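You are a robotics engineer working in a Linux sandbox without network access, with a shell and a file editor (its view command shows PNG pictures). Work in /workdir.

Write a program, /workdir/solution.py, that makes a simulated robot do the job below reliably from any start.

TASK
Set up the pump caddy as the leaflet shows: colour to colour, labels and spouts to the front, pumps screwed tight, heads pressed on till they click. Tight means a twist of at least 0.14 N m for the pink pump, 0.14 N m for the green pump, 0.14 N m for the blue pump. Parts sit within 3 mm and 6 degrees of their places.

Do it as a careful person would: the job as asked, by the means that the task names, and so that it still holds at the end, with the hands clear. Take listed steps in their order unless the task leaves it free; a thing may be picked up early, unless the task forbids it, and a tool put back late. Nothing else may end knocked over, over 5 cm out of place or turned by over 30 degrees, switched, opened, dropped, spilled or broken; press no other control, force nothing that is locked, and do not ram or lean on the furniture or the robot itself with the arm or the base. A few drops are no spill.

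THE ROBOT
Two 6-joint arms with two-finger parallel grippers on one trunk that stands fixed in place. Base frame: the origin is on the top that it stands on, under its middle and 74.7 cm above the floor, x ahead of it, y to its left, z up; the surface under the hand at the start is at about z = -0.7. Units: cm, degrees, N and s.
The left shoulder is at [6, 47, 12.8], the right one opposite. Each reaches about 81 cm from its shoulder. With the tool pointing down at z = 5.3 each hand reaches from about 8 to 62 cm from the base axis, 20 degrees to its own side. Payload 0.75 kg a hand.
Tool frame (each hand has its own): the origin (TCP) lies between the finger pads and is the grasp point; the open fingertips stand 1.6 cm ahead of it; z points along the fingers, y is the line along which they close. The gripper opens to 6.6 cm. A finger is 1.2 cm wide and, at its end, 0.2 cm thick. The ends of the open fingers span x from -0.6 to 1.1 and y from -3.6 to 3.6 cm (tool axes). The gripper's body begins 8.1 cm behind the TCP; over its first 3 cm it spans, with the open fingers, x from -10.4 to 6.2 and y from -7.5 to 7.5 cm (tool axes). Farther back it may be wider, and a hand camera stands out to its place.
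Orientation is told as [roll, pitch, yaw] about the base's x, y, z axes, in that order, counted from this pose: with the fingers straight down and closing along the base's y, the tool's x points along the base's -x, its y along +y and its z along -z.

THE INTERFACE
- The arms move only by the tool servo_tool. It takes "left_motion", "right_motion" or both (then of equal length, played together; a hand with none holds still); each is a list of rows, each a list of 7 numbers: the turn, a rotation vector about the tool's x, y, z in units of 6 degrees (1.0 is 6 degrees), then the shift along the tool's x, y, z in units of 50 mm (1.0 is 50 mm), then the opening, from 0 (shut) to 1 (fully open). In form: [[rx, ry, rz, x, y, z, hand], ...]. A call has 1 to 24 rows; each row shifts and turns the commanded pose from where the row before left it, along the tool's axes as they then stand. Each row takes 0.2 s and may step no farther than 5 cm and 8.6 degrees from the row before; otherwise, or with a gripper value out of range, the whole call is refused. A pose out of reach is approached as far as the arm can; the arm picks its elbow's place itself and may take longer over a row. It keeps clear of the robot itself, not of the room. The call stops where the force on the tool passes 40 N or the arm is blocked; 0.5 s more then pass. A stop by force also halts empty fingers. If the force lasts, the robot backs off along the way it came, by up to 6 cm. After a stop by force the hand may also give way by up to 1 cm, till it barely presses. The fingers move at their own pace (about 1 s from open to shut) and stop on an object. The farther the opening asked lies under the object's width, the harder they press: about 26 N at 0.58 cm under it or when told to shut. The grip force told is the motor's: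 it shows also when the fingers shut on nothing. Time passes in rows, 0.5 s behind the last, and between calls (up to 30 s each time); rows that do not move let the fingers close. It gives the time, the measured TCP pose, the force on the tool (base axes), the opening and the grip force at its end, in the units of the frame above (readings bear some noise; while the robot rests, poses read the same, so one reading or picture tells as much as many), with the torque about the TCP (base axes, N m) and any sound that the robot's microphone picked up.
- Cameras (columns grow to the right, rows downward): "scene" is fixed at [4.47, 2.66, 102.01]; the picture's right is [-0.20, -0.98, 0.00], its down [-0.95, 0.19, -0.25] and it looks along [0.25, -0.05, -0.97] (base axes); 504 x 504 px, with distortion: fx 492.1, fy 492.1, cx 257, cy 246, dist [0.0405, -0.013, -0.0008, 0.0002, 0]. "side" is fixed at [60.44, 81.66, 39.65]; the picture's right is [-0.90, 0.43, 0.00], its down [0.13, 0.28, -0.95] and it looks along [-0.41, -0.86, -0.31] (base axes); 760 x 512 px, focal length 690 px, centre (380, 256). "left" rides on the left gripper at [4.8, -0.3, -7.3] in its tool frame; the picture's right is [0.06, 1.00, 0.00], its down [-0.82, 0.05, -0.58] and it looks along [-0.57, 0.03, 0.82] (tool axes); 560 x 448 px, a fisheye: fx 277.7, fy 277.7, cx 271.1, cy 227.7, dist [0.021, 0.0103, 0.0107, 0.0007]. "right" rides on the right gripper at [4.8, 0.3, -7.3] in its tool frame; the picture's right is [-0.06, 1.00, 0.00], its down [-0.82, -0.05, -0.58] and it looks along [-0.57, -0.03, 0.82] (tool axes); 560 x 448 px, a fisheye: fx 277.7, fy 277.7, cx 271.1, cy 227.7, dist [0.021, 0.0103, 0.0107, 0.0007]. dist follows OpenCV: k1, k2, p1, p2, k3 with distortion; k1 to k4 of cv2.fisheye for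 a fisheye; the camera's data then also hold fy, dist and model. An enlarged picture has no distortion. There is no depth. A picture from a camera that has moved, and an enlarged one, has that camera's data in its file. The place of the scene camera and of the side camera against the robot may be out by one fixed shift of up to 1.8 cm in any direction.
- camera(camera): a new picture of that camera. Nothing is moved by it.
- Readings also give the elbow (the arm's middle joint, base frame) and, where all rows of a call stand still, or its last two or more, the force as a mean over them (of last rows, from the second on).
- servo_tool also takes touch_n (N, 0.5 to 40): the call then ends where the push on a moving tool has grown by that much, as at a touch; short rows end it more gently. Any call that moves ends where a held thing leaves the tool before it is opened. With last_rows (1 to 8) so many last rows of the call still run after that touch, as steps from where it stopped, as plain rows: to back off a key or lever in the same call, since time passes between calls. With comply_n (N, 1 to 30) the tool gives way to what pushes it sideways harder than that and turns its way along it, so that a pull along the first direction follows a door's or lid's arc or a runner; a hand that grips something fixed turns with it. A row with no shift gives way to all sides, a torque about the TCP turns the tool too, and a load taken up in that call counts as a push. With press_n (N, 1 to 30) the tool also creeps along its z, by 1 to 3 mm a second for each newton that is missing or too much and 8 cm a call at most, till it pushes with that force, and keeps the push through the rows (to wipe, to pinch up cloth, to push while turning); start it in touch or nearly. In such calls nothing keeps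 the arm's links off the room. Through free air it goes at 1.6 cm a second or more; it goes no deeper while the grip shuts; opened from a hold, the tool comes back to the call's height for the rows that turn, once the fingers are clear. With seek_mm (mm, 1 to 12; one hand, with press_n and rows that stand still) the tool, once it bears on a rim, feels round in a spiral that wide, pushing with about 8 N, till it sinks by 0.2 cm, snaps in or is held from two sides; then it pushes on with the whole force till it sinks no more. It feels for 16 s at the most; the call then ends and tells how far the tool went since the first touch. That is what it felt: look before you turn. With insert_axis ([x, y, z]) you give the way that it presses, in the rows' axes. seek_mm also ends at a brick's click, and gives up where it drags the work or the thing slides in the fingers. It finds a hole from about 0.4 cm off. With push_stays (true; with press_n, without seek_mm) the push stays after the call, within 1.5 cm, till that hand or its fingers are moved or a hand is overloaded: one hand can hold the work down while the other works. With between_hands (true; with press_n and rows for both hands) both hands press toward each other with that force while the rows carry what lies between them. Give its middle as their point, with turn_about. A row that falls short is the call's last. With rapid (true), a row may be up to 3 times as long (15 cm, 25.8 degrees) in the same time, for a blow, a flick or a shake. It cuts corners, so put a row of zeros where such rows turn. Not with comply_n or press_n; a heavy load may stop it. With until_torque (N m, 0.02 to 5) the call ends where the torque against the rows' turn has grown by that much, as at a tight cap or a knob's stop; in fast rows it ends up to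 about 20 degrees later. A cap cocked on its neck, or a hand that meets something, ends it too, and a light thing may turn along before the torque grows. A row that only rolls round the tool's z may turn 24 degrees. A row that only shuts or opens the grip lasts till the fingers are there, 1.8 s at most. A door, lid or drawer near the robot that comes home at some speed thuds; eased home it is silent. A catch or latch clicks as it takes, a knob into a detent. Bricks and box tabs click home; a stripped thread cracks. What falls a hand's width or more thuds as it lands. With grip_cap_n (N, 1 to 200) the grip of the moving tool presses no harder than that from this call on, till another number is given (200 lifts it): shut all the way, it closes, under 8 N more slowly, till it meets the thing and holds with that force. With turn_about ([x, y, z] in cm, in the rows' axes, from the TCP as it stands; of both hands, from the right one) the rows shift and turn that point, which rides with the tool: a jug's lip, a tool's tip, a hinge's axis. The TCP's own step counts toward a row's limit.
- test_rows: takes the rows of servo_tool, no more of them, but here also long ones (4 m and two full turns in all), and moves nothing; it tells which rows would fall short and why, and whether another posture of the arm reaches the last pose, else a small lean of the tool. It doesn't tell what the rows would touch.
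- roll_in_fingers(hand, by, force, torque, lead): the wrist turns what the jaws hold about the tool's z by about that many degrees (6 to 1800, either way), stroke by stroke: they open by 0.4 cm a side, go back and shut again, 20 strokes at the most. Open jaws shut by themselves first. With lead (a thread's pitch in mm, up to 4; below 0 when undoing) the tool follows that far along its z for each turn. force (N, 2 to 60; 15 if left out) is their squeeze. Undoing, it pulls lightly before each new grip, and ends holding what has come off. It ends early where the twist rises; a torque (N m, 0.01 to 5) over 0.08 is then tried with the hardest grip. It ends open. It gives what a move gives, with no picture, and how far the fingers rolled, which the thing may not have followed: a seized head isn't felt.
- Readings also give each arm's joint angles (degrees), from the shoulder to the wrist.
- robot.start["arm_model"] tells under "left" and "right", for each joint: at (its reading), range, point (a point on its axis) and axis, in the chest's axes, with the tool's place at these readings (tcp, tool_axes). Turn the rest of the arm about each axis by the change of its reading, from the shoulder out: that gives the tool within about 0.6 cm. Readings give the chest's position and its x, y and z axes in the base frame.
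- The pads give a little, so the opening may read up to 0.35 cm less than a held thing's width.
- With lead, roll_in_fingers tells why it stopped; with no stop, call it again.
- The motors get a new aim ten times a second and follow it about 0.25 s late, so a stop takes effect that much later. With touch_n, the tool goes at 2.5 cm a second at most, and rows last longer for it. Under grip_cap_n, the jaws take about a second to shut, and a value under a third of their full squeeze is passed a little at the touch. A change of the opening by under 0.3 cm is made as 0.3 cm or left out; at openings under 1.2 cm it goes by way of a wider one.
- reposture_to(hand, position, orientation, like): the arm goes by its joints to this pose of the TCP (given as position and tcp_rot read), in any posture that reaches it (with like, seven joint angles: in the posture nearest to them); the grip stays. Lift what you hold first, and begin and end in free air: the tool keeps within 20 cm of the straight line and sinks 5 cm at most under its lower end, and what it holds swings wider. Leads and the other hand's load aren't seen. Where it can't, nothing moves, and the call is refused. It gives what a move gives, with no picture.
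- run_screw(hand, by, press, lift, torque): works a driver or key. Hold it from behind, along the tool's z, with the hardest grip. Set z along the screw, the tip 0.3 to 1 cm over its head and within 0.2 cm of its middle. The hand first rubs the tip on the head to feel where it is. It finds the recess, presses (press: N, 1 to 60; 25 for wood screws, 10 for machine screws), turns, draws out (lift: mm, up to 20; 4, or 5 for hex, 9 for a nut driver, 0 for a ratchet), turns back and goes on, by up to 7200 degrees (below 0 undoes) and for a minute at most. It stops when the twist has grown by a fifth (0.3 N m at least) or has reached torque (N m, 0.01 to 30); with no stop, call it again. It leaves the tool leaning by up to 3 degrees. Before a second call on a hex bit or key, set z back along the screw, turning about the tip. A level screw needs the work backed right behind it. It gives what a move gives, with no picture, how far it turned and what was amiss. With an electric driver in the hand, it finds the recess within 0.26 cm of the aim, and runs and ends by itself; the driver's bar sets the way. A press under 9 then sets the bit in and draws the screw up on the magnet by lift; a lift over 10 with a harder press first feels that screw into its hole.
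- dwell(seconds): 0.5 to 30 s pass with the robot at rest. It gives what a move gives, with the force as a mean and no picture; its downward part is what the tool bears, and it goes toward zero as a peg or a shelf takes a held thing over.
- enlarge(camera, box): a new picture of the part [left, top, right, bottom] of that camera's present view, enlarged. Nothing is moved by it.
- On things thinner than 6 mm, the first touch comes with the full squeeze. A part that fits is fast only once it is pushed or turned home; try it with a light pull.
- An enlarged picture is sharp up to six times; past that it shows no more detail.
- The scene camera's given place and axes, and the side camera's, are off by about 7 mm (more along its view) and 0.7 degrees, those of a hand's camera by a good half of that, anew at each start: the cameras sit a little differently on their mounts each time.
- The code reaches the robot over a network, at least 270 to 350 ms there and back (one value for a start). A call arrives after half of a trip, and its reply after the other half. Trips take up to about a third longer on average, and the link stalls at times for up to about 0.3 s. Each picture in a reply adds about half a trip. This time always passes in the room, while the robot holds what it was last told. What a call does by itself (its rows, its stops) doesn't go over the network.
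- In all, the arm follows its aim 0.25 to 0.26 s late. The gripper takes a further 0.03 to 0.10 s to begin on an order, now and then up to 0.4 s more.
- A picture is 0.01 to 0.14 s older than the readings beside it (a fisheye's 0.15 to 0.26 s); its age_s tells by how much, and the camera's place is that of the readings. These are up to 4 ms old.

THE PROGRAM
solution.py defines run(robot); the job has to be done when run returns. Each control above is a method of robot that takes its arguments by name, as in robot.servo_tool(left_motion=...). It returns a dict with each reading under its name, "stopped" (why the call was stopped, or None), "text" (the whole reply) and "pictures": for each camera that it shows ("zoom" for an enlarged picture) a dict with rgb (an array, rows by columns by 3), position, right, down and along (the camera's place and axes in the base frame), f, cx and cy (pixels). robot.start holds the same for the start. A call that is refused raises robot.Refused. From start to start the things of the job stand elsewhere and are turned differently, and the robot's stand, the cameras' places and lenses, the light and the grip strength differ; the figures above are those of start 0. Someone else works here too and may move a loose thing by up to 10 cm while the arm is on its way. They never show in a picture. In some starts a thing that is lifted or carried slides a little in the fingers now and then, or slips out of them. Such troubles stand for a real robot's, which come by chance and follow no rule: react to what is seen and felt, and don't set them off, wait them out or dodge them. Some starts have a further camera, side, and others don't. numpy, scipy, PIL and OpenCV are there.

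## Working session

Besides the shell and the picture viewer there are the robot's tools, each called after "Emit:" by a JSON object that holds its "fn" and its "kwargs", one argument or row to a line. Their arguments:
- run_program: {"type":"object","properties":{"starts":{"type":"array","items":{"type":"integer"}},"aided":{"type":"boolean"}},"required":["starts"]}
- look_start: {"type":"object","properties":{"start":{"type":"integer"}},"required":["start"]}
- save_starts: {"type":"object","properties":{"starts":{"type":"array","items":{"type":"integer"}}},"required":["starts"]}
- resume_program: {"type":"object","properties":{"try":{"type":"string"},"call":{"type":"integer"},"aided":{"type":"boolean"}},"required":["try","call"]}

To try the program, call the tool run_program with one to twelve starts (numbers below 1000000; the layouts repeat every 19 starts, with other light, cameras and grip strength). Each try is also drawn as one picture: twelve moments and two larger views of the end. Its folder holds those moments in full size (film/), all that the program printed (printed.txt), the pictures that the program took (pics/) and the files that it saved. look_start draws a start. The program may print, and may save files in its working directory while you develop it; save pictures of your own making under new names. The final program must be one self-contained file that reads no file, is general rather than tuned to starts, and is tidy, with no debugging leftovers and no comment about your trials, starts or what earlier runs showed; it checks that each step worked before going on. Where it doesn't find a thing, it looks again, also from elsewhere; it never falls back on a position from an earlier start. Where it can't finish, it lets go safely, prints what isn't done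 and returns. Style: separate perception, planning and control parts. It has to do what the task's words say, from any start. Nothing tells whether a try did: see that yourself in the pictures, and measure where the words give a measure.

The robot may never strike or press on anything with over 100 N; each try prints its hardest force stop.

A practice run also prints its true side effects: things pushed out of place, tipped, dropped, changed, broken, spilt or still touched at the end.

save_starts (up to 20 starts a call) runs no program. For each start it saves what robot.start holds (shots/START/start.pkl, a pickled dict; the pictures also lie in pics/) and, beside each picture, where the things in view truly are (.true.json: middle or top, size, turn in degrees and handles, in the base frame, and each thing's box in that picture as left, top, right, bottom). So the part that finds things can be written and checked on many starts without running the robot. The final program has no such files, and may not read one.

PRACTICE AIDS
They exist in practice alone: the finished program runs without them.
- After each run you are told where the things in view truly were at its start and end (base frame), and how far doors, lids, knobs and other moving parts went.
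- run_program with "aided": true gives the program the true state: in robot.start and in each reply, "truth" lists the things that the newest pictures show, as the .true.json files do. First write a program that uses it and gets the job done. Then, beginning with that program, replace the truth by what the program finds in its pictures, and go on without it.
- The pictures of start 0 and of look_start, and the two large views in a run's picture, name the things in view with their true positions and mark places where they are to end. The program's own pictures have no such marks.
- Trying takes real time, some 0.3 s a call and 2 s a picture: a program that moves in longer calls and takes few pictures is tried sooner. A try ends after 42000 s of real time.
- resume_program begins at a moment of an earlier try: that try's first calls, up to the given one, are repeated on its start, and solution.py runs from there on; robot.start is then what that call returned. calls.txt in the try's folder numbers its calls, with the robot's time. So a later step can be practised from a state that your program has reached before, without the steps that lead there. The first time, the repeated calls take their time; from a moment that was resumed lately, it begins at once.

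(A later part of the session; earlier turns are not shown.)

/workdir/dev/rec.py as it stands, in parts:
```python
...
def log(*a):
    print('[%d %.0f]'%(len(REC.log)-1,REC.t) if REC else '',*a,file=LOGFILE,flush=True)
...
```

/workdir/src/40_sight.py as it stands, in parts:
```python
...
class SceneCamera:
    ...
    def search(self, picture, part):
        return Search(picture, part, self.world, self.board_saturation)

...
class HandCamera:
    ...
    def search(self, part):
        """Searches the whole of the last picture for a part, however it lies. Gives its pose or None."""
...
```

Emit:
{"fn": "run_program", "kwargs": {
  "starts": [192,201,211,213,214,215,217,218,220,223,226,227]
}}

```text
start 192: the program ran to its end; ended at 1113 s after 635 calls; force stops 0; side effects: none; picture: runs/024_start192/film.png
truly, at the start (base frame, cm): pink shampoo bottle middle [49.3, 18.7, 6.0], turned 6.0 degrees; green conditioner bottle middle [20.2, 16.7, 6.0], turned 150.0 degrees; blue body wash bottle middle [41.4, 16.7, 6.0], turned 76.0 degrees; drip trough middle [42.8, -6.3, 1.7], turned -94.0 degrees; pink pump middle [23.5, -30.4, 6.9], turned -94.0 degrees; pink pump head middle [29.6, -22.9, 1.9], turned -94.0 degrees; green pump middle [37.5, -31.5, 6.9], turned -94.0 degrees; green pump head middle [22.6, -22.4, 1.9], turned -94.0 degrees; blue pump middle [30.5, -31.0, 6.9], turned -94.0 degrees; blue pump head middle [38.1, -21.4, 1.9], turned 134.0 degrees; pump caddy middle [28.4, -5.2, 2.5], turned -94.0 degrees; caddy work board middle [44.3, -6.4, 4.5], turned -94.0 degrees; caddy leaflet middle [61.6, -1.7, 14.0], turned -94.0 degrees; orange coupling middle [33.4, 36.2, 1.5], turned -102.0 degrees; green coupling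 middle [24.0, 36.9, 1.5], turned -102.0 degrees; inlet block middle [50.2, 38.8, 4.6], turned -94.0 degrees
truly, at the end (base frame, cm): pink shampoo bottle middle [31.5, 1.7, 6.8], turned -94.0 degrees; green conditioner bottle middle [31.0, -5.4, 6.8], turned -96.0 degrees; blue body wash bottle middle [30.4, -12.6, 6.8], turned -96.0 degrees; drip trough middle [25.0, -5.0, 4.3], turned 86.0 degrees; pink pump middle [31.5, 1.7, 8.6], turned -91.0 degrees; pink pump head middle [30.0, 1.8, 14.3], turned -94.0 degrees; green pump middle [31.0, -5.4, 8.6], turned -87.0 degrees; green pump head middle [29.5, -5.3, 14.3], turned -94.0 degrees; blue pump middle [30.4, -12.6, 8.6], turned -74.0 degrees; blue pump head middle [29.0, -12.5, 14.3], turned -95.0 degrees; blue pyjama shorts middle [27.6, -66.3, 3.1], its own corners (two of the hem, then the upper outer ends) [[26.2, -70.9, -0.1], [38.0, -71.2, 0.0], [40.2, -60.5, 0.3], [25.5, -56.8, 0.1]], the middle of its top edge [35.4, -64.7, 0.0], 19% lying open; blue coupling middle [29.2, 42.6, 1.5], turned -102.0 degrees; pink coupling middle [38.5, 41.9, 1.5], turned -102.0 degrees; green coupling middle [24.0, 36.9, 1.5], turned -102.0 degrees; orange coupling middle [33.4, 36.2, 1.5], turned -102.0 degrees; doser work board middle [49.5, 62.4, 2.8], turned -94.0 degrees
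Setback: the right hand was stopped: stopped in row 4 (right hand): the held thing left the tool; the commanded pose is now the measured one.
Setback: the right arm was stopped on its way: stopped in row 9 (right hand): the held thing left the tool; the commanded pose is now the measured one.
The pump caddy is set up.

start 201: the program ran to its end; ended at 1138 s after 602 calls; force stops 0; side effects: none; picture: runs/024_start201/film.png
truly, at the start (base frame, cm): pink shampoo bottle middle [36.6, 21.2, 6.1], turned 107.0 degrees; green conditioner bottle middle [46.9, 13.6, 6.1], turned -100.0 degrees; blue body wash bottle middle [26.4, 24.1, 6.1], turned 152.0 degrees; drip trough middle [45.9, -14.4, 1.9], turned 77.0 degrees; pink pump middle [25.2, -29.9, 7.1], turned -91.0 degrees; pink pump head middle [31.0, -21.5, 2.0], turned 177.0 degrees; green pump middle [39.2, -30.0, 7.1], turned -91.0 degrees; green pump head middle [23.5, -23.0, 2.0], turned 38.0 degrees; blue pump middle [32.2, -29.9, 7.1], turned -91.0 degrees; blue pump head middle [37.8, -22.0, 2.0], turned -91.0 degrees; pump caddy middle [28.4, -4.4, 2.7], turned -91.0 degrees; caddy work board middle [44.4, -4.5, 4.6], turned -91.0 degrees; caddy leaflet middle [61.4, 1.3, 14.1], turned -91.0 degrees; orange coupling middle [30.7, 37.3, 1.7], turned -99.0 degrees; green coupling middle [21.3, 37.4, 1.7], turned -99.0 degrees; inlet block middle [47.3, 40.9, 4.8], turned -91.0 degrees
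truly, at the end (base frame, cm): pink shampoo bottle middle [31.2, 2.8, 6.9], turned -91.0 degrees; green conditioner bottle middle [31.0, -4.4, 6.9], turned -92.0 degrees; blue body wash bottle middle [30.9, -11.6, 6.9], turned -93.0 degrees; drip trough middle [24.9, -4.4, 4.5], turned 89.0 degrees; pink pump middle [31.2, 2.8, 8.7], turned -73.0 degrees; pink pump head middle [29.7, 2.8, 14.4], turned -90.0 degrees; green pump middle [31.0, -4.4, 8.7], turned -54.0 degrees; green pump head middle [29.5, -4.4, 14.4], turned -91.0 degrees; blue pump middle [30.9, -11.6, 8.7], turned -35.0 degrees; blue pump head middle [29.4, -11.6, 14.3], turned -90.0 degrees; blue pyjama shorts middle [31.5, -65.3, 3.3], its own corners (two of the hem, then the upper outer ends) [[30.5, -70.1, 0.1], [42.3, -69.6, 0.1], [43.8, -58.7, 0.4], [28.8, -56.0, 0.3]], the middle of its top edge [39.2, -63.3, 0.1], 19% lying open; blue coupling middle [26.1, 43.4, 1.7], turned -99.0 degrees; pink coupling middle [35.5, 43.3, 1.7], turned -99.0 degrees; orange coupling middle [30.7, 37.3, 1.7], turned -99.0 degrees; green coupling middle [21.3, 37.4, 1.7], turned -99.0 degrees; doser work board middle [45.1, 64.5, 2.9], turned -91.0 degrees
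Setback: the green head is not where it was.
The pump caddy is set up.

start 211: the program ran to its end; ended at 1155 s after 631 calls; force stops 0; side effects: none; picture: runs/024_start211/film.png
truly, at the start (base frame, cm): pink shampoo bottle middle [49.3, 18.7, 6.0], turned 6.0 degrees; green conditioner bottle middle [20.2, 16.7, 6.0], turned 150.0 degrees; blue body wash bottle middle [41.4, 16.6, 6.0], turned 76.0 degrees; drip trough middle [42.8, -6.3, 1.7], turned -94.0 degrees; pink pump middle [23.5, -30.4, 6.9], turned -94.0 degrees; pink pump head middle [29.6, -22.9, 1.9], turned -94.0 degrees; green pump middle [37.5, -31.5, 6.9], turned -94.0 degrees; green pump head middle [22.6, -22.4, 1.9], turned -94.0 degrees; blue pump middle [30.5, -31.0, 6.9], turned -94.0 degrees; blue pump head middle [38.1, -21.4, 1.9], turned 134.0 degrees; pump caddy middle [28.4, -5.2, 2.5], turned -94.0 degrees; caddy work board middle [44.3, -6.4, 4.5], turned -94.0 degrees; caddy leaflet middle [61.6, -1.7, 14.0], turned -94.0 degrees; orange coupling middle [33.4, 36.2, 1.5], turned -102.0 degrees; green coupling middle [24.0, 36.9, 1.5], turned -102.0 degrees
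truly, at the end (base frame, cm): pink shampoo bottle middle [31.6, 1.8, 6.8], turned -95.0 degrees; green conditioner bottle middle [31.0, -5.4, 6.8], turned -96.0 degrees; blue body wash bottle middle [30.4, -12.6, 6.8], turned -96.0 degrees; drip trough middle [25.0, -4.9, 4.3], turned -94.0 degrees; pink pump middle [31.6, 1.8, 8.6], turned -85.0 degrees; pink pump head middle [30.1, 1.9, 14.4], turned -94.0 degrees; green pump middle [31.0, -5.4, 8.6], turned -66.0 degrees; green pump head middle [29.5, -5.3, 14.2], turned -94.0 degrees; blue pump middle [30.4, -12.6, 8.6], turned -75.0 degrees; blue pump head middle [29.0, -12.5, 14.4], turned -95.0 degrees; blue pyjama shorts middle [27.6, -66.3, 3.1], its own corners (two of the hem, then the upper outer ends) [[26.2, -70.9, -0.1], [38.0, -71.2, 0.0], [40.2, -60.5, 0.3], [25.5, -56.8, 0.1]], the middle of its top edge [35.4, -64.7, 0.0], 19% lying open; blue coupling middle [29.2, 42.6, 1.5], turned -102.0 degrees; pink coupling middle [38.5, 41.9, 1.5], turned -102.0 degrees; green coupling middle [24.0, 36.9, 1.5], turned -102.0 degrees; orange coupling middle [33.4, 36.2, 1.5], turned -102.0 degrees; doser work board middle [49.5, 62.4, 2.8], turned -94.0 degrees
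Setback: the left arm was stopped on its way: stopped in row 6 (left hand): the held thing left the tool; the commanded pose is now the measured one.
The pump caddy is set up.

start 213: the program ran to its end; ended at 1162 s after 642 calls; force stops 2, the hardest at 40 N; side effects: none; picture: runs/024_start213/film.png
truly, at the start (base frame, cm): pink shampoo bottle middle [44.0, 30.8, 6.0], turned -133.0 degrees; green conditioner bottle middle [23.8, 29.1, 6.0], turned -144.0 degrees; blue body wash bottle middle [41.2, 16.8, 6.0], turned 163.0 degrees; drip trough middle [45.6, -3.9, 1.8], turned 132.0 degrees; pink pump middle [29.4, -25.3, 7.0], turned -87.0 degrees; pink pump head middle [34.2, -18.8, 1.9], turned 12.0 degrees; green pump middle [43.4, -24.5, 7.0], turned -87.0 degrees; green pump head middle [27.5, -17.4, 1.9], turned -87.0 degrees; blue pump middle [36.4, -24.9, 7.0], turned -87.0 degrees; blue pump head middle [41.5, -16.6, 1.9], turned -87.0 degrees; pump caddy middle [31.1, 0.3, 2.6], turned -87.0 degrees; caddy work board middle [47.0, 1.2, 4.5], turned -87.0 degrees; caddy leaflet middle [63.6, 8.1, 14.0], turned -87.0 degrees; orange coupling middle [30.7, 42.1, 1.6], turned -95.0 degrees; green coupling middle [21.3, 41.6, 1.6], turned -95.0 degrees; inlet block middle [47.0, 46.8, 4.7], turned -87.0 degrees
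truly, at the end (base frame, cm): pink shampoo bottle middle [33.3, 7.7, 6.8], turned -87.0 degrees; green conditioner bottle middle [33.6, 0.5, 6.8], turned -87.0 degrees; blue body wash bottle middle [34.0, -6.6, 6.8], turned -87.0 degrees; drip trough middle [27.7, 0.1, 4.4], turned 93.0 degrees; pink pump middle [33.3, 7.7, 8.6], turned -100.0 degrees; pink pump head middle [31.8, 7.6, 14.4], turned -87.0 degrees; green pump middle [33.6, 0.5, 8.6], turned -57.0 degrees; green pump head middle [32.1, 0.4, 14.3], turned -87.0 degrees; blue pump middle [34.0, -6.6, 8.6], turned -78.0 degrees; blue pump head middle [32.5, -6.7, 14.3], turned -87.0 degrees; blue coupling middle [25.7, 47.9, 1.6], turned -95.0 degrees; blue pyjama shorts middle [38.0, -60.3, 3.2], its own corners (two of the hem, then the upper outer ends) [[37.2, -65.1, 0.0], [49.0, -63.9, 0.0], [49.8, -52.9, 0.3], [34.7, -51.2, 0.2]], the middle of its top edge [45.5, -57.7, 0.0], 19% lying open; pink coupling middle [35.1, 48.4, 1.6], turned -95.0 degrees; orange coupling middle [30.7, 42.1, 1.6], turned -95.0 degrees; green coupling middle [21.3, 41.6, 1.6], turned -95.0 degrees; dosing pump middle [44.6, 68.7, 6.2], turned -87.0 degrees
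The pump caddy is set up.

start 214: the program ran to its end; ended at 1224 s after 664 calls; force stops 0; side effects: none; picture: runs/024_start214/film.png
truly, at the start (base frame, cm): pink shampoo bottle middle [43.4, 32.4, 6.0], turned -6.0 degrees; green conditioner bottle middle [29.3, 25.2, 6.0], turned 42.0 degrees; blue body wash bottle middle [26.8, 41.7, 3.2], turned -75.0 degrees; drip trough middle [41.4, 4.4, 1.7], turned 94.0 degrees; pink pump middle [27.9, -21.8, 6.9], turned -89.0 degrees; pink pump head middle [33.2, -13.7, 1.9], turned -89.0 degrees; green pump middle [41.9, -21.5, 6.9], turned -89.0 degrees; green pump head middle [26.3, -13.8, 1.9], turned -89.0 degrees; blue pump middle [34.9, -21.6, 6.9], turned -89.0 degrees; blue pump head middle [40.2, -13.5, 1.9], turned -89.0 degrees; pump caddy middle [30.3, 3.8, 2.5], turned -89.0 degrees; caddy work board middle [46.3, 4.1, 4.5], turned -89.0 degrees; caddy leaflet middle [63.0, 10.5, 14.0], turned -89.0 degrees; orange coupling middle [31.2, 45.5, 1.5], turned -97.0 degrees; green coupling middle [21.0, 45.3, 1.5], turned -111.0 degrees
truly, at the end (base frame, cm): pink shampoo bottle middle [32.7, 11.1, 6.8], turned -89.0 degrees; green conditioner bottle middle [32.9, 3.9, 6.8], turned -90.0 degrees; blue body wash bottle middle [33.0, -3.4, 6.8], turned -90.0 degrees; drip trough middle [26.9, 3.7, 4.3], turned 91.0 degrees; pink pump middle [32.7, 11.1, 8.6], turned -143.0 degrees; pink pump head middle [31.2, 11.0, 14.3], turned -89.0 degrees; green pump middle [32.9, 3.9, 8.6], turned -92.0 degrees; green pump head middle [31.5, 3.8, 14.3], turned -89.0 degrees; blue pump middle [33.0, -3.4, 8.6], turned -76.0 degrees; blue pump head middle [31.5, -3.4, 14.2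], turned -88.0 degrees; blue pyjama shorts middle [35.5, -57.0, 3.1], its own corners (two of the hem, then the upper outer ends) [[34.5, -61.8, -0.1], [46.3, -61.0, -0.1], [47.5, -50.0, 0.3], [32.5, -47.8, 0.1]], the middle of its top edge [43.1, -54.7, 0.0], 19% lying open; blue coupling middle [26.4, 51.4, 1.5], turned -97.0 degrees; pink coupling middle [35.8, 51.7, 1.5], turned -97.0 degrees; orange coupling middle [31.2, 45.5, 1.5], turned -97.0 degrees; green coupling middle [21.0, 45.3, 1.5], turned -111.0 degrees; inlet block middle [47.7, 49.7, 4.6], turned -89.0 degrees
The pump caddy is set up.

start 215: the program ran to its end; ended at 1272 s after 711 calls; force stops 0; side effects: none; picture: runs/024_start215/film.png
truly, at the start (base frame, cm): pink shampoo bottle middle [49.3, 28.0, 5.5], turned 33.0 degrees; green conditioner bottle middle [7.8, 28.2, 4.6], turned 69.0 degrees; blue body wash bottle middle [35.3, 33.9, 5.5], turned 109.0 degrees; drip trough middle [46.3, 12.1, 1.2], turned 125.0 degrees; pink pump middle [26.7, -17.5, 6.4], turned -92.0 degrees; pink pump head middle [32.6, -9.7, 1.4], turned -92.0 degrees; green pump middle [40.7, -18.0, 6.4], turned -92.0 degrees; green pump head middle [25.6, -9.4, 1.4], turned -92.0 degrees; blue pump middle [33.7, -17.8, 6.4], turned -92.0 degrees; blue pump head middle [39.6, -10.0, 1.4], turned -92.0 degrees; pump caddy middle [30.7, 7.9, 2.0], turned -92.0 degrees; caddy work board middle [46.7, 7.2, 4.0], turned -92.0 degrees; caddy leaflet middle [63.8, 12.5, 13.5], turned -92.0 degrees; orange coupling middle [34.3, 49.5, 1.0], turned -100.0 degrees; green coupling middle [24.9, 49.9, 1.0], turned -100.0 degrees; blue pyjama shorts middle [32.0, -53.1, 2.6], its own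 corners (two of the hem, then the upper outer ends) [[30.8, -57.8, -0.5], [42.6, -57.8, -0.5], [44.4, -46.9, -0.2], [29.6, -43.7, -0.4]], the middle of its top edge [39.7, -51.3, -0.5], 19% lying open
truly, at the end (base frame, cm): pink shampoo bottle middle [33.7, 15.0, 6.3], turned -93.0 degrees; green conditioner bottle middle [33.4, 7.8, 6.3], turned -93.0 degrees; blue body wash bottle middle [33.1, 0.6, 6.3], turned -94.0 degrees; drip trough middle [27.2, 8.0, 3.8], turned 87.0 degrees; pink pump middle [33.7, 15.0, 8.1], turned 7.0 degrees; pink pump head middle [32.2, 15.1, 13.9], turned -92.0 degrees; green pump middle [33.4, 7.8, 8.1], turned -46.0 degrees; green pump head middle [31.9, 7.9, 13.8], turned -92.0 degrees; blue pump middle [33.1, 0.6, 8.1], turned -73.0 degrees; blue pump head middle [31.6, 0.6, 13.8], turned -92.0 degrees; blue pyjama shorts middle [32.0, -53.1, 2.6], its own corners (two of the hem, then the upper outer ends) [[30.8, -57.8, -0.5], [42.6, -57.8, -0.5], [44.4, -46.9, -0.2], [29.6, -43.7, -0.4]], the middle of its top edge [39.7, -51.3, -0.5], 19% lying open; blue coupling middle [29.9, 55.7, 1.0], turned -100.0 degrees; green coupling middle [24.9, 49.9, 1.0], turned -100.0 degrees; orange coupling middle [34.3, 49.5, 1.0], turned -100.0 degrees; pink coupling middle [39.3, 55.3, 1.0], turned -100.0 degrees; inlet block middle [51.0, 52.6, 4.1], turned -92.0 degrees
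Setback: no arm can bring the trough to its place.
The pump caddy is set up.

start 217: the program ran to its end; ended at 1004 s after 550 calls; force stops 0; side effects: none; picture: runs/024_start217/film.png
truly, at the start (base frame, cm): pink shampoo bottle middle [45.6, 17.5, 5.2], turned -110.0 degrees; green conditioner bottle middle [32.9, 9.5, 5.2], turned 138.0 degrees; blue body wash bottle middle [13.7, 23.3, 4.3], turned 43.0 degrees; drip trough middle [44.0, -5.9, 0.9], turned 77.0 degrees; pink pump middle [21.9, -32.5, 6.1], turned -94.0 degrees; pink pump head middle [28.0, -24.9, 1.1], turned -94.0 degrees; green pump middle [35.8, -33.6, 6.1], turned -94.0 degrees; green pump head middle [21.0, -24.4, 1.1], turned -94.0 degrees; blue pump middle [28.9, -33.0, 6.1], turned -94.0 degrees; blue pump head middle [35.0, -25.5, 1.1], turned -94.0 degrees; pump caddy middle [26.8, -7.3, 1.7], turned -94.0 degrees; caddy work board middle [42.8, -8.5, 3.7], turned -94.0 degrees; caddy leaflet middle [60.1, -3.9, 13.2], turned -94.0 degrees; orange coupling middle [32.0, 34.2, 0.7], turned -103.0 degrees; green coupling middle [22.6, 34.9, 0.7], turned -103.0 degrees; blue pyjama shorts middle [25.8, -68.3, 2.3], its own corners (two of the hem, then the upper outer ends) [[24.4, -73.0, -0.9], [36.2, -73.3, -0.8], [38.5, -62.6, -0.5], [23.8, -58.8, -0.7]], the middle of its top edge [33.6, -66.8, -0.8], 19% lying open
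truly, at the end (base frame, cm): pink shampoo bottle middle [30.0, -0.3, 6.0], turned -96.0 degrees; green conditioner bottle middle [29.4, -7.5, 6.0], turned -96.0 degrees; blue body wash bottle middle [28.8, -14.8, 6.0], turned -94.0 degrees; drip trough middle [23.4, -7.0, 3.5], turned 85.0 degrees; pink pump middle [30.0, -0.3, 7.8], turned -70.0 degrees; pink pump head middle [28.5, -0.2, 13.6], turned -95.0 degrees; green pump middle [29.4, -7.5, 7.8], turned -72.0 degrees; green pump head middle [27.9, -7.4, 13.4], turned -94.0 degrees; blue pump middle [28.8, -14.8, 7.8], turned -61.0 degrees; blue pump head middle [27.3, -14.6, 13.5], turned -95.0 degrees; blue pyjama shorts middle [25.8, -68.3, 2.3], its own corners (two of the hem, then the upper outer ends) [[24.4, -73.0, -0.9], [36.2, -73.3, -0.8], [38.5, -62.6, -0.5], [23.8, -58.8, -0.7]], the middle of its top edge [33.6, -66.8, -0.8], 19% lying open; blue coupling middle [27.8, 40.5, 0.7], turned -103.0 degrees; dosing pump middle [49.2, 58.7, 5.4], turned -94.0 degrees; pink coupling middle [37.1, 39.8, 0.7], turned -103.0 degrees; green coupling middle [22.6, 34.9, 0.7], turned -103.0 degrees; orange coupling middle [32.0, 34.2, 0.7], turned -103.0 degrees
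The pump caddy is set up.

start 218: the program ran to its end; ended at 1054 s after 603 calls; force stops 0; side effects: none; picture: runs/024_start218/film.png
truly, at the start (base frame, cm): pink shampoo bottle middle [44.6, 11.6, 6.0], turned 172.0 degrees; green conditioner bottle middle [35.3, 23.0, 6.0], turned -108.0 degrees; blue body wash bottle middle [26.1, 32.4, 3.2], turned 165.0 degrees; drip trough middle [41.9, -0.8, 1.7], turned 101.0 degrees; pink pump middle [23.4, -30.7, 6.9], turned -94.0 degrees; pink pump head middle [29.5, -23.2, 1.9], turned -94.0 degrees; green pump middle [37.3, -31.8, 6.9], turned -94.0 degrees; green pump head middle [22.5, -22.7, 1.9], turned -94.0 degrees; blue pump middle [30.4, -31.3, 6.9], turned -94.0 degrees; blue pump head middle [36.5, -23.7, 1.9], turned -94.0 degrees; pump caddy middle [28.3, -5.5, 2.5], turned -94.0 degrees; caddy work board middle [44.2, -6.7, 4.5], turned -94.0 degrees; caddy leaflet middle [61.5, -2.0, 14.0], turned -94.0 degrees; orange coupling middle [33.3, 36.0, 1.5], turned -103.0 degrees; green coupling middle [23.7, 36.7, 1.5], turned -108.0 degrees; inlet block middle [50.1, 38.5, 4.6], turned -94.0 degrees
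truly, at the end (base frame, cm): pink shampoo bottle middle [31.4, 1.4, 6.8], turned -95.0 degrees; green conditioner bottle middle [30.8, -5.7, 6.8], turned -96.0 degrees; blue body wash bottle middle [30.3, -12.9, 6.8], turned -95.0 degrees; drip trough middle [24.8, -5.4, 4.3], turned 86.0 degrees; pink pump middle [31.4, 1.4, 8.6], turned -84.0 degrees; pink pump head middle [30.0, 1.5, 14.4], turned -94.0 degrees; green pump middle [30.8, -5.7, 8.6], turned -5.0 degrees; green pump head middle [29.3, -5.7, 14.2], turned -94.0 degrees; blue pump middle [30.3, -12.9, 8.6], turned -91.0 degrees; blue pump head middle [28.8, -12.8, 14.2], turned -95.0 degrees; blue pyjama shorts middle [27.4, -66.6, 3.1], its own corners (two of the hem, then the upper outer ends) [[26.1, -71.2, 0.0], [37.9, -71.5, 0.0], [40.1, -60.8, 0.3], [25.4, -57.1, 0.1]], the middle of its top edge [35.2, -65.0, 0.0], 19% lying open; blue coupling middle [29.0, 42.3, 1.5], turned -103.0 degrees; pink coupling middle [38.4, 41.6, 1.5], turned -103.0 degrees; green coupling middle [23.5, 36.7, 1.5], turned -90.0 degrees; orange coupling middle [33.3, 36.0, 1.5], turned -103.0 degrees; doser work board middle [49.4, 62.1, 2.8], turned -94.0 degrees
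The pump caddy is set up.

start 220: the program ran to its end; ended at 1122 s after 602 calls; force stops 0; side effects: none; picture: runs/024_start220/film.png
truly, at the start (base frame, cm): pink shampoo bottle middle [36.6, 21.2, 6.1], turned 107.0 degrees; green conditioner bottle middle [46.9, 13.6, 6.1], turned -100.0 degrees; blue body wash bottle middle [26.4, 24.1, 6.1], turned 152.0 degrees; drip trough middle [45.9, -14.4, 1.9], turned 77.0 degrees; pink pump middle [25.2, -29.9, 7.1], turned -91.0 degrees; pink pump head middle [31.0, -21.5, 2.0], turned 177.0 degrees; green pump middle [39.2, -30.0, 7.1], turned -91.0 degrees; green pump head middle [23.5, -23.0, 2.0], turned 38.0 degrees; blue pump middle [32.2, -29.9, 7.1], turned -91.0 degrees; blue pump head middle [37.8, -22.0, 2.0], turned -91.0 degrees; pump caddy middle [28.4, -4.4, 2.7], turned -91.0 degrees; caddy work board middle [44.4, -4.5, 4.6], turned -91.0 degrees; caddy leaflet middle [61.4, 1.3, 14.1], turned -91.0 degrees; orange coupling middle [30.7, 37.3, 1.7], turned -99.0 degrees; blue pyjama shorts middle [31.5, -65.3, 3.3], its own corners (two of the hem, then the upper outer ends) [[30.5, -70.1, 0.1], [42.3, -69.6, 0.1], [43.8, -58.7, 0.4], [28.8, -56.0, 0.3]], the middle of its top edge [39.2, -63.3, 0.1], 19% lying open; green coupling middle [21.3, 37.4, 1.7], turned -99.0 degrees
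truly, at the end (base frame, cm): pink shampoo bottle middle [31.1, 2.8, 6.9], turned -92.0 degrees; green conditioner bottle middle [31.0, -4.4, 6.9], turned -92.0 degrees; blue body wash bottle middle [31.0, -11.6, 6.9], turned -92.0 degrees; drip trough middle [24.9, -4.4, 4.5], turned 89.0 degrees; pink pump middle [31.1, 2.8, 8.7], turned -77.0 degrees; pink pump head middle [29.6, 2.8, 14.4], turned -90.0 degrees; green pump middle [31.0, -4.4, 8.7], turned -9.0 degrees; green pump head middle [29.5, -4.4, 14.4], turned -91.0 degrees; blue pump middle [31.0, -11.6, 8.7], turned -36.0 degrees; blue pump head middle [29.5, -11.6, 14.4], turned -91.0 degrees; blue pyjama shorts middle [31.5, -65.3, 3.3], its own corners (two of the hem, then the upper outer ends) [[30.5, -70.1, 0.1], [42.3, -69.6, 0.1], [43.8, -58.7, 0.4], [28.8, -56.0, 0.3]], the middle of its top edge [39.2, -63.3, 0.1], 19% lying open; blue coupling middle [26.1, 43.4, 1.7], turned -99.0 degrees; pink coupling middle [35.5, 43.3, 1.7], turned -99.0 degrees; dosing pump middle [46.3, 62.9, 6.3], turned -91.0 degrees; orange coupling middle [30.7, 37.3, 1.7], turned -99.0 degrees; green coupling middle [21.3, 37.4, 1.7], turned -99.0 degrees
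The pump caddy is set up.

start 223: the program ran to its end; ended at 1157 s after 653 calls; force stops 0; side effects: none; picture: runs/024_start223/film.png
truly, at the start (base frame, cm): pink shampoo bottle middle [12.9, 17.7, 1.5], turned 133.0 degrees; green conditioner bottle middle [36.3, 27.4, 5.2], turned -176.0 degrees; blue body wash bottle middle [45.5, 28.4, 5.2], turned -60.0 degrees; drip trough middle [47.5, -7.9, 0.9], turned -90.0 degrees; pink pump middle [24.3, -25.8, 6.1], turned -93.0 degrees; pink pump head middle [30.2, -18.1, 1.1], turned -93.0 degrees; green pump middle [38.3, -26.4, 6.1], turned -93.0 degrees; green pump head middle [21.3, -19.0, 1.1], turned -55.0 degrees; blue pump middle [31.3, -26.1, 6.1], turned -93.0 degrees; blue pump head middle [37.2, -18.4, 1.1], turned -93.0 degrees; pump caddy middle [28.4, -0.5, 1.7], turned -93.0 degrees; caddy work board middle [44.4, -1.2, 3.7], turned -93.0 degrees; caddy leaflet middle [61.5, 4.1, 13.2], turned -93.0 degrees; orange coupling middle [32.2, 41.2, 0.7], turned -101.0 degrees; green coupling middle [22.8, 41.6, 0.7], turned -101.0 degrees; inlet block middle [48.9, 44.2, 3.8], turned -93.0 degrees
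truly, at the end (base frame, cm): pink shampoo bottle middle [31.4, 6.6, 6.0], turned -94.0 degrees; green conditioner bottle middle [31.1, -0.6, 6.0], turned -94.0 degrees; blue body wash bottle middle [30.7, -7.8, 6.0], turned -94.0 degrees; drip trough middle [25.1, -0.2, 3.5], turned -93.0 degrees; pink pump middle [31.4, 6.6, 7.8], turned -61.0 degrees; pink pump head middle [29.9, 6.7, 13.5], turned -92.0 degrees; green pump middle [31.1, -0.6, 7.8], turned -64.0 degrees; green pump head middle [29.6, -0.5, 13.6], turned -92.0 degrees; blue pump middle [30.7, -7.8, 7.8], turned -68.0 degrees; blue pump head middle [29.2, -7.7, 13.4], turned -92.0 degrees; blue pyjama shorts middle [29.4, -61.5, 2.3], its own corners (two of the hem, then the upper outer ends) [[28.2, -66.2, -0.9], [40.0, -66.1, -0.9], [41.9, -55.3, -0.5], [27.1, -52.1, -0.7]], the middle of its top edge [37.2, -59.7, -0.8], 19% lying open; blue coupling middle [27.8, 47.4, 0.7], turned -101.0 degrees; pink coupling middle [37.2, 46.9, 0.7], turned -101.0 degrees; green coupling middle [22.8, 41.6, 0.7], turned -101.0 degrees; orange coupling middle [32.2, 41.2, 0.7], turned -101.0 degrees; dosing pump middle [48.6, 66.2, 5.4], turned -93.0 degrees
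The pump caddy is set up.

start 226: the program ran to its end; ended at 1271 s after 699 calls; force stops 0; side effects: none; picture: runs/024_start226/film.png
truly, at the start (base frame, cm): pink shampoo bottle middle [33.9, 20.1, 5.5], turned 11.0 degrees; green conditioner bottle middle [25.0, 27.9, 5.5], turned -19.0 degrees; blue body wash bottle middle [11.2, 26.2, 1.8], turned -25.0 degrees; drip trough middle [47.2, 1.0, 1.3], turned 82.0 degrees; pink pump middle [28.5, -23.5, 6.5], turned -88.0 degrees; pink pump head middle [33.8, -15.3, 1.4], turned -88.0 degrees; green pump middle [42.5, -23.1, 6.5], turned -88.0 degrees; green pump head middle [26.8, -15.5, 1.4], turned -88.0 degrees; blue pump middle [35.5, -23.3, 6.5], turned -88.0 degrees; blue pump head middle [40.8, -15.1, 1.4], turned -88.0 degrees; pump caddy middle [30.8, 2.1, 2.1], turned -88.0 degrees; caddy work board middle [46.8, 2.6, 4.0], turned -88.0 degrees; caddy leaflet middle [63.5, 9.0, 13.5], turned -88.0 degrees; orange coupling middle [31.5, 43.9, 1.1], turned -96.0 degrees; green coupling middle [22.1, 43.6, 1.1], turned -96.0 degrees; inlet block middle [47.9, 48.1, 4.2], turned -88.0 degrees
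truly, at the end (base frame, cm): pink shampoo bottle middle [33.2, 9.4, 6.3], turned -89.0 degrees; green conditioner bottle middle [33.4, 2.2, 6.3], turned -89.0 degrees; blue body wash bottle middle [33.5, -5.1, 6.3], turned -88.0 degrees; drip trough middle [27.3, 2.0, 3.9], turned 92.0 degrees; pink pump middle [33.2, 9.4, 8.1], turned -97.0 degrees; pink pump head middle [31.7, 9.4, 13.8], turned -88.0 degrees; green pump middle [33.4, 2.2, 8.1], turned -76.0 degrees; green pump head middle [31.9, 2.2, 13.8], turned -88.0 degrees; blue pump middle [33.5, -5.1, 8.1], turned -70.0 degrees; blue pump head middle [32.0, -5.1, 13.8], turned -88.0 degrees; blue pyjama shorts middle [36.2, -58.7, 2.7], its own corners (two of the hem, then the upper outer ends) [[35.3, -63.5, -0.5], [47.1, -62.5, -0.5], [48.2, -51.6, -0.2], [33.2, -49.5, -0.3]], the middle of its top edge [43.8, -56.3, -0.5], 19% lying open; blue coupling middle [26.6, 49.8, 1.1], turned -96.0 degrees; pink coupling middle [36.0, 50.0, 1.1], turned -96.0 degrees; green coupling middle [22.1, 43.6, 1.1], turned -96.0 degrees; orange coupling middle [31.5, 43.9, 1.1], turned -96.0 degrees; dosing pump middle [46.1, 70.1, 5.7], turned -88.0 degrees
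The pump caddy is set up.

start 227: the program ran to its end; ended at 997 s after 565 calls; force stops 0; side effects: none; picture: runs/024_start227/film.png
truly, at the start (base frame, cm): pink shampoo bottle middle [24.4, 18.6, 6.1], turned 1.0 degrees; green conditioner bottle middle [19.3, 10.6, 6.1], turned -37.0 degrees; blue body wash bottle middle [47.1, 17.3, 6.1], turned 89.0 degrees; drip trough middle [44.0, -22.6, 1.9], turned -95.0 degrees; pink pump middle [20.1, -33.3, 7.1], turned -95.0 degrees; pink pump head middle [26.3, -25.9, 2.0], turned -95.0 degrees; green pump middle [34.0, -34.6, 7.1], turned -95.0 degrees; green pump head middle [19.4, -25.2, 2.0], turned -95.0 degrees; blue pump middle [27.0, -34.0, 7.1], turned -95.0 degrees; blue pump head middle [33.3, -26.5, 2.0], turned -95.0 degrees; pump caddy middle [25.5, -8.2, 2.7], turned -95.0 degrees; caddy work board middle [41.4, -9.7, 4.6], turned -95.0 degrees; caddy leaflet middle [58.8, -5.4, 14.1], turned -95.0 degrees; orange coupling middle [31.4, 33.2, 1.7], turned -104.0 degrees; green coupling middle [22.0, 34.1, 1.7], turned -104.0 degrees; inlet block middle [48.2, 35.3, 4.8], turned -95.0 degrees
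truly, at the end (base frame, cm): pink shampoo bottle middle [28.8, -1.3, 6.9], turned -97.0 degrees; green conditioner bottle middle [28.1, -8.5, 6.9], turned -97.0 degrees; blue body wash bottle middle [27.4, -15.6, 6.9], turned -98.0 degrees; drip trough middle [22.0, -7.9, 4.5], turned -95.0 degrees; pink pump middle [28.8, -1.3, 8.7], turned -74.0 degrees; pink pump head middle [27.3, -1.1, 14.5], turned -96.0 degrees; green pump middle [28.1, -8.5, 8.7], turned -78.0 degrees; green pump head middle [26.6, -8.3, 14.4], turned -96.0 degrees; blue pump middle [27.4, -15.6, 8.7], turned -86.0 degrees; blue pump head middle [25.9, -15.5, 14.4], turned -95.0 degrees; blue pyjama shorts middle [23.4, -69.2, 3.3], its own corners (two of the hem, then the upper outer ends) [[21.9, -73.8, 0.1], [33.7, -74.4, 0.1], [36.1, -63.7, 0.4], [21.5, -59.7, 0.3]], the middle of its top edge [31.2, -67.8, 0.1], 19% lying open; blue coupling middle [27.3, 39.6, 1.7], turned -104.0 degrees; dosing pump middle [49.1, 57.4, 6.3], turned -95.0 degrees; pink coupling middle [36.6, 38.7, 1.7], turned -104.0 degrees; green coupling middle [22.0, 34.1, 1.7], turned -104.0 degrees; orange coupling middle [31.4, 33.2, 1.7], turned -104.0 degrees
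The pump caddy is set up.
```

```bash
cd /workdir; ls runs/024_start220 runs | head -40 | tr '\n' ' '; awk '/LEG green pump/{f=1} /LEG blue pump|LEG pink head/{f=0} f' runs/024_start220/log.txt | grep -E "stroke|STROKE|slice|CLING|along|gripped|stopped|sunk" | cut -c1-150
```

```text
runs: 002_start1 003_start1 004_start0 005_start17 005_start36 006_start2 007_start0 007_start1 007_start10 007_start11 007_start2 007_start3 007_start4 007_start5 007_start6 007_start7 007_start8 007_start9 008_start0 009_start0 009_start4 010_start0 010_start4 011_start11 011_start8 012_start13 012_start2 013_start13 013_start2 014_start13 015_start0 015_start13 015_start2 015_start4 016_start0 016_start13 016_start17 016_start2 016_start4 [297 572] gripped green pump 3.08 33.2
[311 597] sunk to [ 0.06 -0.02  8.51] of 8.53
[316 605] sunk to [-0.04 -0.07  0.68] of 0.73
[317 606] sunk to [-0.03 -0.05  0.68] of 0.65
[323 613] along? green pump None
[333 632] gripped green pump 3.04 32.9
[336 645] stroke to 137 twist 0.03 [  0.03   2.62  12.39] [4.1, 6.1, 10.4] 3.01
[341 652] STROKE turned 291 tight False height 0.53 [  0.05   2.62  10.58] None
[343 656] gripped green pump 3.09 33.9
[346 665] stroke to 137 twist 0.03 [  0.02   2.63  12.25] [1.2, 3.0, 7.4] 3.09
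[351 672] STROKE turned 291 tight False height 0.33 [  0.06   2.63  10.38] None
[353 676] gripped green pump 3.08 33.0
[356 687] stroke to 137 twist 0.01 [  0.03   2.59  12.16] [0.0, -0.1, 3.5] 3.08
[361 695] STROKE turned 290 tight False height 0.14 [  0.06   2.66  10.19] None
[362 697] gripped green pump 3.04 33.1
[364 705] stopped stopped in row 19 (right hand): the torque grew by the amount asked; the commanded pose is now the measured one
[364 705] stroke to 45 twist -0.23 [-0.02  2.53 12.13] [-0.7, -2.3, 0.5] 3.04
[365 706]   slice 48 twist 0.07 [ 0.01 -0.02  0.01] [3.2, 4.7, 3.7] 3.04
[366 708]   slice 51 twist 0.25 [ 0.00  0.01  0.00] [4.1, 4.6, 3.1] 3.04
[367 709]   slice 55 twist 0.28 [-0.01  0.00  0.00] [4.1, 7.4, 3.1] 3.04
[372 715] STROKE turned 207 tight True height 0.00 [-0.05  2.70 10.05] None
[374 719] gripped green pump 3.06 32.7
[375 720]   slice -149 twist 0.26 [ 0.02  0.03 -0.00] [0.7, -0.6, -0.3] 3.06
[376 721]   slice -146 twist 0.47 [ 0.01  0.03  0.00] [-0.2, -3.2, -0.9] 3.08
[381 726] STROKE turned 6 tight True height 0.00 [  0.01   2.66  10.05] None
[385 731] along? green pump [-0.44  1.02 -0.04]
```

```bash
cd /workdir && cat > dev/tw.py <<'EOF'
import sys,re,glob
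for f in sorted(sum((glob.glob(f'/workdir/runs/{r}*/log.txt') for r in sys.argv[1:]),[])):
    out=[];cur=None;tw=[]
    for l in open(f):
        m=re.search(r'inserted (\w+) pump',l)
        if m: cur=[m[1],0,[]]; out.append(cur)
        m=re.search(r'slice \S+ twist (\S+)',l)
        if m: tw.append(float(m[1]))
        m=re.search(r'STROKE turned (\S+) tight (\w+) height (\S+)',l)
        if m:
            cur[1]+=float(m[1])
            if tw: cur[2].append('%s:%.2f'%(m[1],max(tw)))
            tw=[]
    print(f.split('/')[-2],' | '.join('%s %d %s'%(c[0][0],c[1],' '.join(c[2])) for c in out))
EOF
python3 dev/tw.py 023 024; grep -B3 -A4 "stopped.*force\|stopped.*40" runs/024_start213/log.txt | cut -c1-200
```

```text
023_start192 p 1098 233:0.31 15:0.26 | g 1076 213:0.28 3:0.30 | b 1091 233:0.29 14:0.44
023_start193 p 1079 221:0.27 3:0.27 | g 1079 216:0.27 2:0.28 | b 1083 237:0.27 3:0.28
023_start197 p 1086 218:0.40 2:0.45 | g 1085 220:0.29 6:0.43 | b 1077 223:0.28 2:0.30
023_start200 p 1084 237:0.29 2:0.44 | g 1082 236:0.27 2:0.30 | b 1080 222:0.30 6:0.30
023_start201 p 1084 224:0.31 3:0.28 | g 1081 203:0.30 7:0.28 | b 1086 210:0.28 6:0.29
023_start202 p 1090 210:0.31 7:0.32 | g 1081 201:0.27 7:0.27 | b 1083 208:0.27 3:0.27
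023_start203 p 1082 206:0.29 3:0.28 | g 1083 215:0.29 7:0.30 | b 1084 209:0.28 3:0.27
023_start205 p 1087 210:0.29 7:0.27 | g 1077 207:0.28 2:0.27 | b 1090 232:0.35 11:0.27
023_start206 p 1093 218:0.28 11:0.31 | g 1088 219:0.30 11:0.31 | b 1083 236:0.27 3:0.27
023_start207 p 1083 226:0.29 2:0.48 | g 1078 232:0.29 2:0.31 | b 1088 233:0.46 3:0.36
023_start209 p 1092 208:0.29 11:0.27 | g 1086 217:0.29 7:0.40 | b 1087 227:0.31 2:0.29
023_start210 p 1081 207:0.29 3:0.28 | g 1082 217:0.27 2:0.29 | b 1084 228:0.30 6:0.48
024_start192 p 1088 230:0.32 11:0.28 | g 1089 221:0.31 10:0.33 | b 1098 240:0.28 15:0.33
024_start201 p 1079 217:0.30 3:0.29 | g 1100 217:0.35 14:0.39 | b 1082 210:0.29 3:0.28
024_start211 p 1089 234:0.31 7:0.32 | g 1081 229:0.29 7:0.29 | b 1084 210:0.53 2:0.57
024_start213 p 1088 209:0.27 7:0.29 | g 1079 233:0.29 2:0.28 | b 1081 219:0.28 6:0.31
024_start214 p 1083 207:0.27 10:0.28 | g 1077 220:0.30 3:0.27 | b 1083 215:0.28 6:0.40
024_start215 p 1085 223:0.27 10:0.31 | g 1083 230:0.27 3:0.28 | b 1082 220:0.27 7:0.32
024_start217 p 1082 222:0.30 2:0.28 | g 1081 223:0.30 2:0.30 | b 1088 210:0.30 10:0.36
024_start218 p 1093 223:0.27 15:0.31 | g 1081 226:0.28 3:0.29 | b 1084 230:0.48 3:0.29
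024_start220 p 1082 224:0.27 3:0.27 | g 1085 207:0.28 6:0.47 | b 1079 207:0.29 3:0.28
024_start223 p 1082 223:0.28 2:0.27 | g 1089 242:0.38 3:0.34 | b 1083 218:0.27 2:0.27
024_start226 p 1084 222:0.29 2:0.34 | g 1082 235:0.29 2:0.32 | b 1081 227:0.29 3:0.27
024_start227 p 1085 226:0.28 6:0.41 | g 1083 228:0.29 7:0.29 | b 1087 225:0.49 2:0.32
[579 1063] press 14 left [-0.06  0.07  0.12  0.60  0.01 -0.09] F [-1.4, -2.2, 15.6] give [-0.08  1.69  1.07  0.69  0.22 -0.00] 
[580 1064] press 18 left [-0.04  0.09  0.12  0.51 -0.33 -0.09] F [1.2, 0.1, 21.7] give [-0.11  2.17  1.38  0.88  0.28 -0.00] 
[581 1066] press 22 left [-0.20  0.27  0.08  0.98 -0.05 -0.11] F [-4.7, -9.6, 19.4] give [-0.13  2.66  1.68  1.08  0.34 -0.00] 
[582 1068] stopped stopped in row 4 (right hand): the force on the tool passed its limit at 40 N (the readings are from after the stop); the commanded pose is now the me
[582 1068] press 26 left [-0.02  0.16  0.09  0.62 -0.63 -0.04] F [8.9, 16.0, 10.7] give [-0.15  3.14  1.99  1.27  0.41 -0.00] 
[586 1072] fix right sup 0.79 n 48 [-0.01  0.00  0.01  0.04  0.00  0.01]
[586 1072] measure green head sup 0.00 n 4 [-0.08 -0.03  0.01  0.00 -0.01  0.23] at [  0.16   2.37  15.46]
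[586 1072] measure green head sup 0.27 n 17 [-0.05  1.83 -0.04 -0.03 -0.00 -0.43] at [  0.20   4.23  15.42]
--
[599 1091] press 14 left [-0.11 -0.00  0.06  0.51  0.06  0.18] F [-5.5, -13.1, 13.8] give [-0.08  1.69  1.06  0.74  0.17  0.00] 
[600 1093] press 18 left [-0.10 -0.00  0.08  0.44 -0.36  0.13] F [9.3, 11.6, 33.7] give [-0.11  2.17  1.36  0.95  0.21  0.01] 
[601 1094] press 22 left [-0.10 -0.00  0.11  0.56 -0.42  0.12] F [8.2, 9.6, 30.3] give [-0.13  2.66  1.67  1.16  0.26  0.01] 
[602 1096] stopped stopped in row 2 (right hand): the force on the tool passed its limit at 40 N (the readings are from after the stop); the commanded pose is now the me
[602 1096] press 26 left [-0.11  0.02  0.18  0.67 -0.52  0.26] F [6.5, 14.6, 10.3] give [-0.15  3.14  1.97  1.37  0.31  0.01] 
[606 1100] fix right sup 0.71 n 49 [ 0.00 -0.00  0.01 -0.01 -0.01 -0.00]
[606 1100] measure green head sup 0.00 n 6 [ 0.05 -0.12  0.00  0.01  0.01 -0.04] at [-0.02  2.61 14.41]
[606 1100] measure green head sup 0.36 n 20 [ 0.14  1.16 -0.04 -0.02  0.01  1.68] at [  0.07   3.89  14.37]
```

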